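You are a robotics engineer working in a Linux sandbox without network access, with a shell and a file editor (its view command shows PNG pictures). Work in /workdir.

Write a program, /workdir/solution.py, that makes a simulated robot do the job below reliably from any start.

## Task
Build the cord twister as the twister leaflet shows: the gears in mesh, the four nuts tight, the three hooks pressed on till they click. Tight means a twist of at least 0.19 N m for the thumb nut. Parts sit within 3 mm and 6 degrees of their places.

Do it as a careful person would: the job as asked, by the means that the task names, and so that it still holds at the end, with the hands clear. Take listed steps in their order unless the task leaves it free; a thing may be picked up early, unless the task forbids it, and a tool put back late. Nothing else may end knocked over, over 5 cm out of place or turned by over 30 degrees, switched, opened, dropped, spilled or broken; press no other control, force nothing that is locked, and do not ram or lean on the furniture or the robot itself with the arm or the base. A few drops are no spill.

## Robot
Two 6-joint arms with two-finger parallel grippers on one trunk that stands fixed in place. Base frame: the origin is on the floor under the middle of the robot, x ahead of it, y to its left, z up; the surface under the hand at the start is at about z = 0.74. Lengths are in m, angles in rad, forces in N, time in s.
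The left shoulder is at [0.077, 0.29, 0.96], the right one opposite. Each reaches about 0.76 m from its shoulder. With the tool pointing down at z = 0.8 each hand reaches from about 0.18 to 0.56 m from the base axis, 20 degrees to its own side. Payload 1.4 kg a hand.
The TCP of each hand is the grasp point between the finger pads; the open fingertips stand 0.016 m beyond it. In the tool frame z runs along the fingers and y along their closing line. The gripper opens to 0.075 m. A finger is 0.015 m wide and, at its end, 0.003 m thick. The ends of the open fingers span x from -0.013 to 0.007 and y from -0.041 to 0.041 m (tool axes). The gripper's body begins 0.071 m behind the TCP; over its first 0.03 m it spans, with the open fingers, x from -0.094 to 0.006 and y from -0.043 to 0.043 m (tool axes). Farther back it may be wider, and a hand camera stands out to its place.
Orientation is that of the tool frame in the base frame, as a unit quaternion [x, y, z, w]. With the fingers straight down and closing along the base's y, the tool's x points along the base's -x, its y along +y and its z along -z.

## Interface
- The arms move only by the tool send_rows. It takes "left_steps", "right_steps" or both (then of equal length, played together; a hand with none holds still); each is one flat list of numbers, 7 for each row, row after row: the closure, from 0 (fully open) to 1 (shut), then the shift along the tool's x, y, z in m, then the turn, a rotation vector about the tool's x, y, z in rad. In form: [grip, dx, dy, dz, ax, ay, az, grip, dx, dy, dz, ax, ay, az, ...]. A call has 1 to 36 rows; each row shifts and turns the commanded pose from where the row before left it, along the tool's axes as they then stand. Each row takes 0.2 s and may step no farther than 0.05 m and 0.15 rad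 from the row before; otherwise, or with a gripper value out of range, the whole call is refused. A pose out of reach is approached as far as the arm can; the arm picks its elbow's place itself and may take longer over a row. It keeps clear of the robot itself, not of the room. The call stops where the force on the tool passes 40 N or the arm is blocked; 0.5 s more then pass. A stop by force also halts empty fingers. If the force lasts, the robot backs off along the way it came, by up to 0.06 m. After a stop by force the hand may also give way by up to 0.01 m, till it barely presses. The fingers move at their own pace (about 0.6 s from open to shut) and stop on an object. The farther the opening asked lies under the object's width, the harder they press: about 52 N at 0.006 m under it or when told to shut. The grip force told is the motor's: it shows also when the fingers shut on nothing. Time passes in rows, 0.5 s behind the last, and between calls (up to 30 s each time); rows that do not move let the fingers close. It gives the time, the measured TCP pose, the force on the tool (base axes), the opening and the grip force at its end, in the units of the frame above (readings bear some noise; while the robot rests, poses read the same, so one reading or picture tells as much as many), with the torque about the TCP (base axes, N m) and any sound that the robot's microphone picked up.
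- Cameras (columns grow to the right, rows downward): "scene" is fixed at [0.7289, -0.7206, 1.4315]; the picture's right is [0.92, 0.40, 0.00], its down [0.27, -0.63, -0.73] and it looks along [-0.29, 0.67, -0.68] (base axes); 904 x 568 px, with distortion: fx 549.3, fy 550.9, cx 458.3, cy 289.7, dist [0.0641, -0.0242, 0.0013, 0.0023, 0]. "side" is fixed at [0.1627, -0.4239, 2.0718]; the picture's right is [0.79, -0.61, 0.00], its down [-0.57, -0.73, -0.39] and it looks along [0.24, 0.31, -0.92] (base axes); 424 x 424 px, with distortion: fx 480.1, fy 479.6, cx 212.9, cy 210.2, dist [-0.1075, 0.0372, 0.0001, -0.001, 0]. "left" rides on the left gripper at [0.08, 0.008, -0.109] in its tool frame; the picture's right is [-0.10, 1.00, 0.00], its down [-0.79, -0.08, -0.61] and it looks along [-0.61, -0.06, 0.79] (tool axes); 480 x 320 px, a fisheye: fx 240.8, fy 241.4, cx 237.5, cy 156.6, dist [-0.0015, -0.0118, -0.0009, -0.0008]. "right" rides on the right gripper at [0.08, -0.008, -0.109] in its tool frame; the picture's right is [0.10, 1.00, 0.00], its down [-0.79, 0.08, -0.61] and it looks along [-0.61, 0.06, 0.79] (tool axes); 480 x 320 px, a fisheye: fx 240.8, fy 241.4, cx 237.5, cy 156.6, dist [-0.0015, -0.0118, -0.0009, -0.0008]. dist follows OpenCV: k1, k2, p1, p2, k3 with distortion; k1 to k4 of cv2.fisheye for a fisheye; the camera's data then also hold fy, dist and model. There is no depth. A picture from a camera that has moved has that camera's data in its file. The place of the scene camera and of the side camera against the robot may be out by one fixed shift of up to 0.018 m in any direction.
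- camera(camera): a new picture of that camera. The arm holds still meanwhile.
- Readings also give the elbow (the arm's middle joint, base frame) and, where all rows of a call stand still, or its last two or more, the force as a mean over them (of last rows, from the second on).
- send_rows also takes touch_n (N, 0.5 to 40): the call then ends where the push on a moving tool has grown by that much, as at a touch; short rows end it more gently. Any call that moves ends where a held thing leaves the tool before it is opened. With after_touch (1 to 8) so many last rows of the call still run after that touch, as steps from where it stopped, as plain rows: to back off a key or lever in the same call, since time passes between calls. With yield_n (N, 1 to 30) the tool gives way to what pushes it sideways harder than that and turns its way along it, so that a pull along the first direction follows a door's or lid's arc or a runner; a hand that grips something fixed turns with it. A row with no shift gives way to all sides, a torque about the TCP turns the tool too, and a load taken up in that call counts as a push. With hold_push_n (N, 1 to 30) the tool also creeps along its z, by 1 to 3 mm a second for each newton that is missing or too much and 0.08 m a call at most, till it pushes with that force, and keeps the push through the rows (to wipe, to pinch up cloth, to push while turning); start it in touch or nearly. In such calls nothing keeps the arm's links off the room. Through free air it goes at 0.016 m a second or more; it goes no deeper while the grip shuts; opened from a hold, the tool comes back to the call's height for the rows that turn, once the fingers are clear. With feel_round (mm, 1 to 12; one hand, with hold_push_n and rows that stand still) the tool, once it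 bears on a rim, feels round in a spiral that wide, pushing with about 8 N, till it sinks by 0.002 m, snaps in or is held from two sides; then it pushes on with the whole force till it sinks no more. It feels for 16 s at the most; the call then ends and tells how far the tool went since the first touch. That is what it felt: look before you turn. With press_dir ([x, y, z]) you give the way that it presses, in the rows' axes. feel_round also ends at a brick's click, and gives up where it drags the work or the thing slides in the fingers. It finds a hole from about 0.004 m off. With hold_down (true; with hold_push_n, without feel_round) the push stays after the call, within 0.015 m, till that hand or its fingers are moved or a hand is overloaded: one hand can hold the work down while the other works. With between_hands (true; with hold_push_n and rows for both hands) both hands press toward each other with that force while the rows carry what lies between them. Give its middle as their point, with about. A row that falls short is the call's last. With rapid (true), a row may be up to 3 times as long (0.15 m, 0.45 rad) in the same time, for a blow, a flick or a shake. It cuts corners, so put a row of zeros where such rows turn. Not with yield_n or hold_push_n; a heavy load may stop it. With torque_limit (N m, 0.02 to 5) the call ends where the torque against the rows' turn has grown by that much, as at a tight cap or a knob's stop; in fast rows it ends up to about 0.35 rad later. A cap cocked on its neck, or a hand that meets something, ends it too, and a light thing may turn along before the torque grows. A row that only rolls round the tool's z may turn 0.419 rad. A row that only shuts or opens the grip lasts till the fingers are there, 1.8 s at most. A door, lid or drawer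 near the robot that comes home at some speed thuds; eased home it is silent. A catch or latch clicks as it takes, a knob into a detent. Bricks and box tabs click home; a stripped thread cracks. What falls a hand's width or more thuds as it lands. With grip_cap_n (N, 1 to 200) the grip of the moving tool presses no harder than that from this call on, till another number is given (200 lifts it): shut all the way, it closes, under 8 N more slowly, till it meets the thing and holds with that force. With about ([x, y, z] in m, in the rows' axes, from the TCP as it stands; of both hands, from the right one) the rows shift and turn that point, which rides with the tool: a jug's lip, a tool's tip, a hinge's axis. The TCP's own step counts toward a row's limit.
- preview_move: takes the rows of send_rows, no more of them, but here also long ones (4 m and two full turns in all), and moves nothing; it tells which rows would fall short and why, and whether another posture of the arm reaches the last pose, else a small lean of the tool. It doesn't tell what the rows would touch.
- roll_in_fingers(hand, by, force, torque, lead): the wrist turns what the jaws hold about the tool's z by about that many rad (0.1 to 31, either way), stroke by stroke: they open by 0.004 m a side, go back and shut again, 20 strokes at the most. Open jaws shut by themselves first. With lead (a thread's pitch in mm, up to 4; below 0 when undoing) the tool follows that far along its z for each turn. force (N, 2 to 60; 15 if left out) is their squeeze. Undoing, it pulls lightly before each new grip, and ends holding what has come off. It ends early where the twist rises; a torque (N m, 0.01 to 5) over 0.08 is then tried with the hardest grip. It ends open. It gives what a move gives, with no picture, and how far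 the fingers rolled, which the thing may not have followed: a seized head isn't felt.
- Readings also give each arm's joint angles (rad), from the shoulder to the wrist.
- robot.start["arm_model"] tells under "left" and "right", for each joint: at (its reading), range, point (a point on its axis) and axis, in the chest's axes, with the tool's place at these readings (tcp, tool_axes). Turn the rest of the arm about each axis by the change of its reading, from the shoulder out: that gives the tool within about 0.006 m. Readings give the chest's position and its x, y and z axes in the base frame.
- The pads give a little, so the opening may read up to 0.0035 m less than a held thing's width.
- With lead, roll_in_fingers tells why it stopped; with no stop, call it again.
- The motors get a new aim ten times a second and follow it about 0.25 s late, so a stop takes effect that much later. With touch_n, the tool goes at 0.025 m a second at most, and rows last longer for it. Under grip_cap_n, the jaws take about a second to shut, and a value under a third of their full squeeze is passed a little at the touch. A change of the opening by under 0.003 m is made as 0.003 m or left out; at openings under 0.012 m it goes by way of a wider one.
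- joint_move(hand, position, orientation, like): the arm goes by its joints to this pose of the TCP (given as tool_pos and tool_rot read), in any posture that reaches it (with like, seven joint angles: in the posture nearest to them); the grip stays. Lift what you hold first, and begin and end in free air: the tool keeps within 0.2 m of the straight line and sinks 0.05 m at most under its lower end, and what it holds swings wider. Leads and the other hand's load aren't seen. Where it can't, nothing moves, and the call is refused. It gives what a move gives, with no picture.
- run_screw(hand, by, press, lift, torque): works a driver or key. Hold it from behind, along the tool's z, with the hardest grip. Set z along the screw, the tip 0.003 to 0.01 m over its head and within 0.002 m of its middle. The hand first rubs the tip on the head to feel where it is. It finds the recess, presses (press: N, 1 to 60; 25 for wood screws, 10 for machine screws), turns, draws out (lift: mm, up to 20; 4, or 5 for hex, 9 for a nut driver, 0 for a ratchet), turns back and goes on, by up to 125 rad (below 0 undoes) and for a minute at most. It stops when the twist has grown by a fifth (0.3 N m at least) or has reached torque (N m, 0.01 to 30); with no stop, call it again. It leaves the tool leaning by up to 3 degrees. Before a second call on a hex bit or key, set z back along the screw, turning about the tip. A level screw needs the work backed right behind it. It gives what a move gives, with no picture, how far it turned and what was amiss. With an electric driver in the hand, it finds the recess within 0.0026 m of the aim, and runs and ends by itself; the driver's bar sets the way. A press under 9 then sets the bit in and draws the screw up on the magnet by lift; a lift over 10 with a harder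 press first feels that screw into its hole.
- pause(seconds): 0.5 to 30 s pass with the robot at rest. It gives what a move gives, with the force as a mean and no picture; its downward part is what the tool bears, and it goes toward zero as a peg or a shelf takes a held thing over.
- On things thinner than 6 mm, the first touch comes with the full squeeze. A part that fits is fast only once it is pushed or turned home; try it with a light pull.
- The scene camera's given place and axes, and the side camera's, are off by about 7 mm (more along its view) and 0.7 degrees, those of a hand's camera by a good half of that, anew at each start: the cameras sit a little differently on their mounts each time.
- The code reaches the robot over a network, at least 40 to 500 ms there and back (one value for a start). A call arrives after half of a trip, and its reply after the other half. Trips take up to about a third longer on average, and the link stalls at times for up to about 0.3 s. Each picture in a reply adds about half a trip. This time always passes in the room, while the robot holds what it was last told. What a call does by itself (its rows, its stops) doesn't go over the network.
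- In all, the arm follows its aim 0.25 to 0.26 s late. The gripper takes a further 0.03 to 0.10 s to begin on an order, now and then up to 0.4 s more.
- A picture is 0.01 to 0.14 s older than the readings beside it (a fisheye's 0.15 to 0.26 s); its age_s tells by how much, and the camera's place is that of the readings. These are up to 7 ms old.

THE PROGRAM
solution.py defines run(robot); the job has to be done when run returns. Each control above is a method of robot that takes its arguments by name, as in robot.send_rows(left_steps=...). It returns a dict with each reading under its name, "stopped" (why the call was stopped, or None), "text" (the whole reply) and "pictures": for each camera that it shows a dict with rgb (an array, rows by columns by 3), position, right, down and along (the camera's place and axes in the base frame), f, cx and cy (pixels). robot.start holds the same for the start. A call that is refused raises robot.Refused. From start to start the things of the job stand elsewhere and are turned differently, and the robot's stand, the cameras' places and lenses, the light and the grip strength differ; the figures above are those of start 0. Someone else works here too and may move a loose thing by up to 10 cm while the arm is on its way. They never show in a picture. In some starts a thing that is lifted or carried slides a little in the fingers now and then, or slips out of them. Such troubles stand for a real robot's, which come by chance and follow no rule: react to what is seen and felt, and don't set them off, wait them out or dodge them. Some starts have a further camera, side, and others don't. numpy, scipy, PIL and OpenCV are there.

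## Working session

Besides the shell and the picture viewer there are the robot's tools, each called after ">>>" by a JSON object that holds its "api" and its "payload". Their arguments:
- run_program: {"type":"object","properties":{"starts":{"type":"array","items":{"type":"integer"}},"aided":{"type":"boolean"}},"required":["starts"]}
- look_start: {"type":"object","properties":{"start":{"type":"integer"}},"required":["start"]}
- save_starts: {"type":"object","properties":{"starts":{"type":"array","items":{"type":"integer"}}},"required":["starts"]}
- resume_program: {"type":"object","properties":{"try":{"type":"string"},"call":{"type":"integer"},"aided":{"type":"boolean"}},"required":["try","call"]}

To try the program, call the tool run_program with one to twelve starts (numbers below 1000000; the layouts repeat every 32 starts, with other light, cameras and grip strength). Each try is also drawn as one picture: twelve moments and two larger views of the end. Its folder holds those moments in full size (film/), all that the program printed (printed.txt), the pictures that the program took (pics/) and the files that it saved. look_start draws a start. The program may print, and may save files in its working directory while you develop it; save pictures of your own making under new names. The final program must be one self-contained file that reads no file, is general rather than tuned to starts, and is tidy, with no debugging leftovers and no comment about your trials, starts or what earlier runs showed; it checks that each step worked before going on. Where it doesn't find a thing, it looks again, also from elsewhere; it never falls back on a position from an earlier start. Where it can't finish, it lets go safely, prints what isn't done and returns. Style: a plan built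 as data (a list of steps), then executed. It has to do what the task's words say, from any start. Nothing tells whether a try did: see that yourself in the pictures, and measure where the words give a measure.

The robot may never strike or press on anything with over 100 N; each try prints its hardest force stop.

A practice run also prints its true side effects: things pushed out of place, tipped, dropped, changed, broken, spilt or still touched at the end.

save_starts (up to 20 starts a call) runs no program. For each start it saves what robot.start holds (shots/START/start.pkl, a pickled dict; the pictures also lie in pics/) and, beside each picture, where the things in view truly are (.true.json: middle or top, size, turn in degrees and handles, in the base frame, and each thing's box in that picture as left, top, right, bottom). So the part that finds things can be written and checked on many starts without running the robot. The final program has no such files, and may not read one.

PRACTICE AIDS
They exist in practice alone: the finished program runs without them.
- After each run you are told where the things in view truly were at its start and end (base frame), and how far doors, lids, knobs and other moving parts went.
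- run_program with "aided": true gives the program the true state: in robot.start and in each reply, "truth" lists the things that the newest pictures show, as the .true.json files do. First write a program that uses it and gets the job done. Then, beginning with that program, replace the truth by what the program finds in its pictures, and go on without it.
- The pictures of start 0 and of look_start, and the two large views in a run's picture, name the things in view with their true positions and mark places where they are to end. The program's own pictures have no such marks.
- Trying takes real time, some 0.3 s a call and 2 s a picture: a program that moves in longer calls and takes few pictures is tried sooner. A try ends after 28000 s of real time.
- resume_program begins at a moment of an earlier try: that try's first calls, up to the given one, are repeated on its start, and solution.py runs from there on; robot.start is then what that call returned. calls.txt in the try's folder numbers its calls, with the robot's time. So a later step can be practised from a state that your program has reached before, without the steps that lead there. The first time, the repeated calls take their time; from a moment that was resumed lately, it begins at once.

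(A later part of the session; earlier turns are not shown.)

```bash
cd /workdir && ls -la src dev && wc -l src/*.py
```

```text
dev:
total 700
drwxr-xr-x  3 agent agent   4096 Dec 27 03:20 .
drwxr-xr-x 10 agent agent   4096 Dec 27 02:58 ..
drwxr-xr-x  2 agent agent   4096 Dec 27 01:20 __pycache__
-rw-r--r--  1 agent agent  34746 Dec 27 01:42 _all.py
-rw-r--r--  1 agent agent 539660 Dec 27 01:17 basefits.pkl
-rw-r--r--  1 agent agent   4914 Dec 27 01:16 e0.py
-rw-r--r--  1 agent agent   1854 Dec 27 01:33 lib.py
-rw-r--r--  1 agent agent    509 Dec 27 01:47 off.py
-rw-r--r--  1 agent agent   4950 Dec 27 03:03 rt.py
-rw-r--r--  1 agent agent    480 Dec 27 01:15 t1.py
-rw-r--r--  1 agent agent    782 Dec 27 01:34 t10.py
-rw-r--r--  1 agent agent   1681 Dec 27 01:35 t11.py
-rw-r--r--  1 agent agent    966 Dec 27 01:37 t12.py
-rw-r--r--  1 agent agent   1306 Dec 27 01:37 t13.py
-rw-r--r--  1 agent agent   3941 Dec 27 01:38 t14.py
-rw-r--r--  1 agent agent   2449 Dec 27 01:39 t15.py
-rw-r--r--  1 agent agent    440 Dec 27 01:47 t16.py
-rw-r--r--  1 agent agent   2193 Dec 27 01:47 t17.py
-rw-r--r--  1 agent agent    422 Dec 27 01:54 t18.py
-rw-r--r--  1 agent agent   2136 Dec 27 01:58 t19.py
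-rw-r--r--  1 agent agent   1273 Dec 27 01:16 t2.py
-rw-r--r--  1 agent agent   1106 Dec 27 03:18 t20.py
-rw-r--r--  1 agent agent    404 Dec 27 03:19 t21.py
-rw-r--r--  1 agent agent   1061 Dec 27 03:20 t22.py
-rw-r--r--  1 agent agent   2945 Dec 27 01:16 t3.py
-rw-r--r--  1 agent agent   3302 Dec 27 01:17 t4.py
-rw-r--r--  1 agent agent    876 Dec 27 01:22 t5.py
-rw-r--r--  1 agent agent   3798 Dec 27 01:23 t6.py
-rw-r--r--  1 agent agent   1528 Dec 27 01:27 t7.py
-rw-r--r--  1 agent agent    811 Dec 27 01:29 t8.py
-rw-r--r--  1 agent agent    557 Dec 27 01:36 t9.py
-rw-r--r--  1 agent agent   1799 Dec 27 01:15 v0.py
-rw-r--r--  1 agent agent   2502 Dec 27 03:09 x1.py
-rw-r--r--  1 agent agent   1779 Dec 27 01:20 xlib.py

src:
total 88
drwxr-xr-x  2 agent agent  4096 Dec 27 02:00 .
drwxr-xr-x 10 agent agent  4096 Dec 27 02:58 ..
-rw-r--r--  1 agent agent  3528 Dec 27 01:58 a_head.py
-rw-r--r--  1 agent agent  3400 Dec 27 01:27 b_arm.py
-rw-r--r--  1 agent agent  6051 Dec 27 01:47 c_shape.py
-rw-r--r--  1 agent agent  3522 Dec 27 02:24 d_parts.py
-rw-r--r--  1 agent agent  9790 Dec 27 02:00 e_vision.py
-rw-r--r--  1 agent agent  9464 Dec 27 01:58 f_hand.py
-rw-r--r--  1 agent agent  3486 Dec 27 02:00 g_space.py
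-rw-r--r--  1 agent agent  3982 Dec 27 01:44 h_calibrate.py
-rw-r--r--  1 agent agent 10806 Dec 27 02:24 i_grasp.py
-rw-r--r--  1 agent agent  4157 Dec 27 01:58 k_cell.py
-rw-r--r--  1 agent agent  5185 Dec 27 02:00 m_handle.py
  114 src/a_head.py
   61 src/b_arm.py
  122 src/c_shape.py
   59 src/d_parts.py
  171 src/e_vision.py
  195 src/f_hand.py
   63 src/g_space.py
   76 src/h_calibrate.py
  198 src/i_grasp.py
   92 src/k_cell.py
  101 src/m_handle.py
 1252 total
```

```bash
cd /workdir && cat src/a_head.py src/b_arm.py src/c_shape.py src/d_parts.py
```

```text
"""Builds the cord twister with two arms, guided by the hand cameras."""
import copy
import functools
import itertools

import cv2
import numpy as np
from scipy.linalg import block_diag
from scipy.spatial import ConvexHull
from scipy.spatial.transform import Rotation

MM = 0.001
DEG = np.pi / 180
UP = np.array([0.0, 0.0, 1.0])


class Trouble(Exception):
    """A step did not work out; the message says what was seen or felt."""


# ---------------------------------------------------------------- poses

def unit(v):
    v = np.asarray(v, float)
    return v / (np.linalg.norm(v, axis=-1, keepdims=True) + 1e-12)


def wrap(angle, period=2 * np.pi):
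    return (angle + period / 2) % period - period / 2


def turn(vector):
    """Rotation matrices of rotation vectors."""
    vector = np.array(vector, float)
    if vector.ndim == 1:
        return cv2.Rodrigues(vector)[0]
    return Rotation.from_rotvec(vector.reshape(-1, 3)).as_matrix().reshape(vector.shape + (3,))


def turn_vector(matrix):
    return Rotation.from_matrix(matrix[..., :3, :3]).as_rotvec()


def about(axis, angle):
    return turn(np.multiply.outer(angle, np.eye(3)["xyz".index(axis)]))


def pose(rotation=np.eye(3), place=(0, 0, 0)):
    rotation, place = np.asarray(rotation, float), np.asarray(place, float)
    result = np.zeros(np.broadcast_shapes(rotation.shape[:-2], place.shape[:-1]) + (4, 4))
    result[..., :3, :3], result[..., :3, 3], result[..., 3, 3] = rotation, place, 1
    return result


def inverse(frame):
    back = np.swapaxes(frame[..., :3, :3], -1, -2)
    return pose(back, -(back @ frame[..., :3, 3:])[..., 0])


def apply(frame, points):
    moved = np.asarray(points, float) @ np.swapaxes(frame[..., :3, :3], -1, -2)
    return moved + (frame[..., None, :3, 3] if frame.ndim > 2 and np.ndim(points) > 1 else frame[..., :3, 3])


def shifted(frame, shift):
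    return pose(frame[..., :3, :3], frame[..., :3, 3] + shift)


def nudged(frame, step):
    """The frame shifted by step[:3] and turned about its origin by step[3:], in its parent's axes."""
    step = np.asarray(step, float)
    return pose(turn(step[..., 3:]) @ frame[..., :3, :3], frame[..., :3, 3] + step[..., :3])


def difference(frame, other):
    """The step that nudges other into frame."""
    spin = turn_vector(frame[..., :3, :3] @ np.swapaxes(other[..., :3, :3], -1, -2))
    return np.concatenate([frame[..., :3, 3] - other[..., :3, 3], spin], -1)


def swung(frame, centre, vector):
    """The frame turned about the point centre."""
    rotation = turn(vector)
    return pose(rotation, centre - rotation @ centre) @ frame


def heading(vector):
    return np.arctan2(vector[..., 1], vector[..., 0])


def tool_axes(yaw, tilt):
    """Fingers down, then tipped by tilt toward the heading yaw; the closing line stays level."""
    return about("z", yaw) @ about("y", np.pi - np.asarray(tilt))


def align(source, target):
    """The least rotation vector that takes the direction source to target."""
    axis = np.cross(unit(source), unit(target))
    return unit(axis) * np.arctan2(np.linalg.norm(axis), unit(source) @ unit(target))


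def spread(place, spin):
    """Covariance of a pose from its standard deviations."""
    return np.diag(np.r_[np.broadcast_to(place, 3), np.broadcast_to(spin, 3)] ** 2.0)


def jacobian(function, x, h=1e-6):
    value = function(x)
    return value, np.stack([(function(x + h * e) - value) / h for e in np.eye(len(x))], -1)


def grid(*axes):
    return [a.ravel() for a in np.meshgrid(*axes, indexing="ij")]


# ---------------------------------------------------------------- arm

class Arm:
    """Closed-form kinematics. Joints: heading, shoulder, elbow, wrist pitch, wrist sway, roll."""

    def __init__(self, model, chest):
        used = [0, 1, 3, 4, 5, 6]
        at, limits = np.array(model["at"])[used], np.array(model["range"])[used]
        point = np.array(model["point"])[used] + chest
        axes = Rotation.from_matrix(np.array(model["tool_axes"]).T).as_matrix()
        self.start = pose(axes, np.array(model["tcp"]) + chest)
        self.root = np.r_[point[0, :2], point[1, 2]]
        self.stand_off = np.linalg.norm(point[1] - self.root)
        self.upper, self.fore = np.linalg.norm(point[2:4] - point[1:3], axis=1)
        self.crook = at[2] - np.linalg.norm(align(point[2] - point[1], point[3] - point[2]))
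        sway_axis = unit(np.array(model["axis"])[used][4])
        wrist = point[4] + sway_axis * ((point[3] - point[4]) @ sway_axis)
        self.neck = np.linalg.norm(wrist - point[3])
        self.reach = axes.T @ (self.start[:3, 3] - wrist) * [1, 0, 1]
        self.low = np.r_[-2.0, limits[1, 0], self.crook + 0.15, limits[3, 0], limits[4, 0] - np.pi / 2, limits[5, 0]]
        self.high = np.r_[2.0, limits[1:4, 1], limits[4, 1] - np.pi / 2, limits[5, 1]]

    @staticmethod
    def _plane(angle):
        out = np.stack([np.cos(angle), np.sin(angle), 0 * angle], -1)
        return out, np.cross(UP, out), lambda a: np.sin(a)[..., None] * out + np.cos(a)[..., None] * UP

    def forward(self, joints):
        head, shoulder, elbow, pitch, sway, roll = np.moveaxis(np.asarray(joints, float), -1, 0)
        out, side, lean = self._plane(head)
        total = shoulder + elbow + pitch
        wrist = (self.root + self.stand_off * out + self.upper * lean(shoulder)
                 + self.fore * lean(shoulder + elbow - self.crook) + self.neck * lean(total))
        z = np.cos(sway)[..., None] * lean(total) + np.sin(sway)[..., None] * side
        level = lean(total + np.pi / 2)
        x = np.cos(roll)[..., None] * level + np.sin(roll)[..., None] * np.cross(z, level)
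        axes = np.stack([x, np.cross(z, x), z], -1)
        return pose(axes, wrist + axes @ self.reach)

    def joints(self, frame):
        x, z = frame[..., :3, 0], frame[..., :3, 2]
        wrist = frame[..., :3, 3] - frame[..., :3, :3] @ self.reach - self.root
        head = heading(wrist)
        out, side, lean = self._plane(head)
        total = np.arctan2((z * out).sum(-1), z[..., 2]) % (2 * np.pi)
        sway = np.arcsin(np.clip((z * side).sum(-1), -1, 1))
        level = lean(total + np.pi / 2)
        roll = np.arctan2((x * np.cross(z, level)).sum(-1), (x * level).sum(-1))
        link = wrist - self.stand_off * out - self.neck * lean(total)
        cosine = ((link ** 2).sum(-1) - self.upper ** 2 - self.fore ** 2) / (2 * self.upper * self.fore)
        bend = np.arccos(np.clip(cosine, -1, 1))
        shoulder = (np.arctan2((link * out).sum(-1), link[..., 2])
                    - np.arctan2(self.fore * np.sin(bend), self.upper + self.fore * np.cos(bend)))
        elbow = bend + self.crook
        return np.stack([head, shoulder, elbow, total - shoulder - elbow, sway, roll], -1)

    def margin(self, joints):
        """How far the nearest joint is from its end; below zero out of reach."""
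        return np.minimum(joints - self.low, self.high - joints).min(-1)


# ---------------------------------------------------------------- shapes

WIRE_RADIUS = 1.0 * MM


def box(low, high):
    return np.array(list(itertools.product(*zip(low, high))), float)


def path_marks(points, spacing=2.0):
    """Evenly spread points with their directions along a polyline."""
    points = np.asarray(points, float)
    lengths = np.r_[0, np.cumsum(np.linalg.norm(np.diff(points, axis=0), axis=1))]
    count = max(2, int(round(lengths[-1] / spacing)))
    at = (np.arange(count) + 0.5) * lengths[-1] / count
    piece = np.searchsorted(lengths, at) - 1
    direction = unit(points[piece + 1] - points[piece])
    return np.c_[points[piece] + direction * (at - lengths[piece])[:, None], direction]


def ring_marks(x, y, z, radius, spacing=2.0):
    count = max(10, int(2 * np.pi * radius / spacing))
    angle = (np.arange(count) + 0.5) * 2 * np.pi / count
    cos, sin = np.cos(angle), np.sin(angle)
    return np.c_[x + radius * cos, y + radius * sin, z + 0 * cos, -sin, cos, 0 * cos]


def square_marks(half_x, half_y, z, spacing=4.0):
    corners = [(half_x * a, half_y * b, z) for a, b in ((1, 1), (-1, 1), (-1, -1), (1, -1), (1, 1))]
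    return np.vstack([path_marks(corners[i:i + 2], spacing)[1:-1] for i in range(4)])


class Shape:
    """A solid of upright cylinders (x, y, bottom, top, radius) and convex hulls, given in mm.

    marks are points and directions of its sharp edges, and sides the cylinders whose outline shows.
    wire is the middle line of a thin wire on it. bulk is a plainer shape around it, for keeping clear of it.
    """

    def __init__(self, cylinders=(), hulls=(), marks=(), sides=None, wire=None, bulk=None):
        self.bulk = bulk or self
        self.wire = np.zeros((0, 6)) if wire is None else path_marks(wire) * [MM, MM, MM, 1, 1, 1]
        self.cylinders = np.array(cylinders, float).reshape(-1, 5) * MM
        self.sides = self.cylinders if sides is None else np.array(sides, float).reshape(-1, 5) * MM
        self.corners = [np.array(corners, float) * MM for corners in hulls]
        self.hulls = [np.unique(ConvexHull(c).equations.round(7), axis=0) for c in self.corners]
        self.marks = np.vstack([np.zeros((0, 6)), *marks]) * [MM, MM, MM, 1, 1, 1]
        rims = [ring_marks(x, y, z, r, 5 * MM)[:, :3] for x, y, low, top, r in self.cylinders
                for z in np.linspace(low, top, 2 + int((top - low) / 0.012))]
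        self.skin = np.vstack(rims + self.corners + [self.wire[:, :3]])
        self.low, self.high = self.skin.min(0), self.skin.max(0)
        self.middle = (self.low + self.high) / 2
        self.radius = np.linalg.norm(self.skin - self.middle, axis=1).max()

    def edges(self, eye):
        across = np.c_[WIRE_RADIUS * unit(np.cross(self.wire[:, 3:], eye - self.wire[:, :3])), 0 * self.wire[:, 3:]]
        found = [self.marks, self.wire + across, self.wire - across]
        for x, y, low, top, radius in self.sides:
            offset = eye[:2] - (x, y)
            half = np.arccos(min(radius / (np.linalg.norm(offset) + 1e-9), 1))
            count = max(2, int((top - low) / (2 * MM)))
            z = low + (np.arange(count) + 0.5) * (top - low) / count
            for angle in heading(offset) + np.array([-half, half]):
                found.append(np.c_[0 * z + x + radius * np.cos(angle), 0 * z + y + radius * np.sin(angle),
                                   z, 0 * z, 0 * z, 0 * z + 1])
        found = np.vstack(found)
        return found[:, :3], found[:, 3:]

    def hides(self, eye, points, grown=-0.2 * MM):
        """Which of the points lie behind the solid, seen from eye."""
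        ray = points - eye
        ray = np.where(abs(ray) < 1e-9, 1e-9, ray)
        hidden = np.zeros(len(points), bool)
        for x, y, low, top, radius in self.cylinders:
            offset = eye[:2] - (x, y)
            a, b = (ray[:, :2] ** 2).sum(1), ray[:, :2] @ offset
            square = b * b - a * (offset @ offset - (radius + grown) ** 2)
            root = np.sqrt(np.maximum(square, 0))
            ends = np.sort((np.array([low - grown, top + grown]) - eye[2]) / ray[:, 2:], axis=1)
            enter, leave = np.maximum((-b - root) / a, ends[:, 0]), np.minimum((-b + root) / a, ends[:, 1])
            hidden |= (square > 0) & (np.maximum(enter, 0) < np.minimum(leave, 1))
        for planes in self.hulls:
            slope = ray @ planes[:, :3].T
            slope = np.where(abs(slope) < 1e-12, 1e-12, slope)
            cut = (grown - planes[:, :3] @ eye - planes[:, 3]) / slope
            hidden |= np.where(slope < 0, cut, 0).max(1) < np.where(slope > 0, cut, 1).min(1).clip(None, 1)
        return hidden

    def distance(self, points):
        nearest = np.full(len(points), 1.0)
        for x, y, low, top, radius in self.cylinders:
            out = np.hypot(points[:, 0] - x, points[:, 1] - y) - radius
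            over = np.maximum(low - points[:, 2], points[:, 2] - top)
            nearest = np.minimum(nearest, np.where((out > 0) & (over > 0), np.hypot(out, over), np.maximum(out, over)))
        for planes in self.hulls:
            nearest = np.minimum(nearest, (points @ planes[:, :3].T + planes[:, 3]).max(1))
        return nearest


class Body:
    """A shape at a pose that is known to within the covariance doubt."""

    def __init__(self, shape, frame, doubt=None):
        self.shape, self.frame, self.doubt = shape, frame, doubt

    @property
    def middle(self):
        return apply(self.frame, self.shape.middle)

    def hides(self, eye, points, **grown):
        back = inverse(self.frame)
        return self.shape.hides(apply(back, eye), apply(back, points), **grown)

    def distance(self, points, horizon=0.06):
        """Distances to the body, exact as far as the horizon."""
        local, shape = apply(inverse(self.frame), points), self.shape.bulk
        near = ((local > shape.low - horizon) & (local < shape.high + horizon)).all(-1)
        found = np.full(near.shape, horizon)
        found[near] = np.minimum(shape.distance(local[near]), horizon)
        return found


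# ---------------------------------------------------------------- the kit (mm)

TABLE_LEVEL, MAT_LEVEL, PLATE_LEVEL = 0.740, 0.748, 0.778
SHAFT_CIRCLE = 40.5
BUSHES = [(0.0, 0.0)] + [(SHAFT_CIRCLE * np.cos(a), SHAFT_CIRCLE * np.sin(a)) for a in np.radians([0, 120, 240])]
STUDS = [(58.0, 58.0), (58.0, -58.0), (-58.0, 58.0), (-58.0, -58.0)]
BUSH_TOP, STUD_TOP = 12.2, 54.3

BASE = Shape(
    cylinders=[(x, y, 0, BUSH_TOP, 9.3) for x, y in BUSHES] + [(x, y, 0, STUD_TOP, 2.8) for x, y in STUDS],
    hulls=[box((-78, -78, -8), (78, 78, 0))],
    marks=[square_marks(78, 78, 0), square_marks(78, 78, -8)]
    + [ring_marks(x, y, z, r) for x, y in BUSHES for z, r in ((0, 9.3), (BUSH_TOP, 9.3), (BUSH_TOP, 3.5))],
    sides=[(x, y, 0, BUSH_TOP, 9.3) for x, y in BUSHES])


def gear_shape(teeth, root, tip, bottom, top, hub_top, height):
    hub, shaft = 7.9, 3.7
    flank = np.array([(root, -2.15), (tip, -1.0), (tip, 1.0), (root, 2.15)])
    marks = [ring_marks(0, 0, z, r) for z, r in ((top, hub), (hub_top, hub), (hub_top, shaft), (height, 2.3))]
    hulls = []
    for spin in about("z", np.arange(teeth) * 2 * np.pi / teeth):
        faces = [np.c_[flank, [z] * 4] @ spin.T for z in (bottom, top)]
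        hulls.append(np.vstack(faces))
        for a, b, c, d in faces:
            marks += [path_marks([a, b]), path_marks([c, d]), np.r_[(b + c) / 2, unit(c - b)][None]]
    round_parts = [(0, 0, 0, height, shaft), (0, 0, top, hub_top, hub)]
    return Shape(round_parts + [(0, 0, bottom, top, root)], hulls, marks,
                 sides=[(0, 0, 1, bottom, shaft), round_parts[1], (0, 0, hub_top, height - 2, shaft)],
                 bulk=Shape(round_parts + [(0, 0, bottom, top, tip)]))


DRIVE_GEAR = gear_shape(20, 22.0, 27.0, 34.0, 43.2, 54.5, 70.0)
SMALL_GEAR = gear_shape(12, 12.0, 16.9, 11.7, 20.8, 32.2, 52.0)
SPACER = Shape([(0, 0, 0, 35.5, 7.9)], marks=[ring_marks(0, 0, z, r) for z in (0, 35.5) for r in (7.9, 3.8)])
NUT = Shape([(0, 0, 0, 6, 6.9), (0, 0, 6, 14, 12.4)],
            marks=[ring_marks(0, 0, z, r) for z, r in ((0, 3.1), (0, 6.9), (6, 6.9), (6, 12.4), (14, 12.4), (14, 3.1))])
HOOK = Shape([(0, 0, 0, 17, 8.7)], marks=[ring_marks(0, 0, z, r) for z, r in ((0, 3.9), (0, 8.7), (17, 8.7))],
             wire=[(0, 0, 17), (0, 0, 23.5)] + [(6.9 * np.cos(a), 0, 33.2 + 6.9 * np.sin(a))
                                                for a in np.radians(np.arange(-45, 176, 20))],
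             bulk=Shape([(0, 0, 0, 17, 8.7), (0, 0, 17, 25, 1.5), (0, 0, 25, 41, 8)]))
COVER = Shape(
    cylinders=[(0, 0, 4, 22.5, 10.8)], hulls=[box((-72, -72, 0), (72, 72, 4))],
    marks=[square_marks(72, 72, 0), square_marks(72, 72, 4)]
    + [ring_marks(0, 0, z, r) for z, r in ((4, 10.8), (22.5, 10.8), (22.5, 4.3))]
    + [ring_marks(x, y, 4, 3.7) for x, y in STUDS] + [ring_marks(x, y, 4, 6.9) for x, y in BUSHES[1:]])

# The work station, in the axes of the base.
MAT = Shape(hulls=[box((-205, -322, -60), (125, 320, -30))])
STOPS = Shape(hulls=[box((-88, -88, -30), (88, 88, -13))])
RACK = Shape(hulls=[box((-170, 153, -30), (82, 191, 9))])
RAILS = Shape(hulls=[box((-25, -268, -30), (95, -180, -14))])
LEAFLET = Shape(hulls=[[(x, y, z) for y in (-175, 252) for x, z in ((188, -36), (346, 240), (400, -36))]])
TABLE = Shape(hulls=[box((-245, -1000, -136), (1000, 1000, -38))])

# The robot's own stand, in the robot's axes.
STAND = Shape(cylinders=[(60, y, 850, 1000, 60) for y in (-300, 300)],
              hulls=[box((-100, -436, 808), (163, 436, 852)), box((-100, -110, 600), (110, 110, 808))])
```

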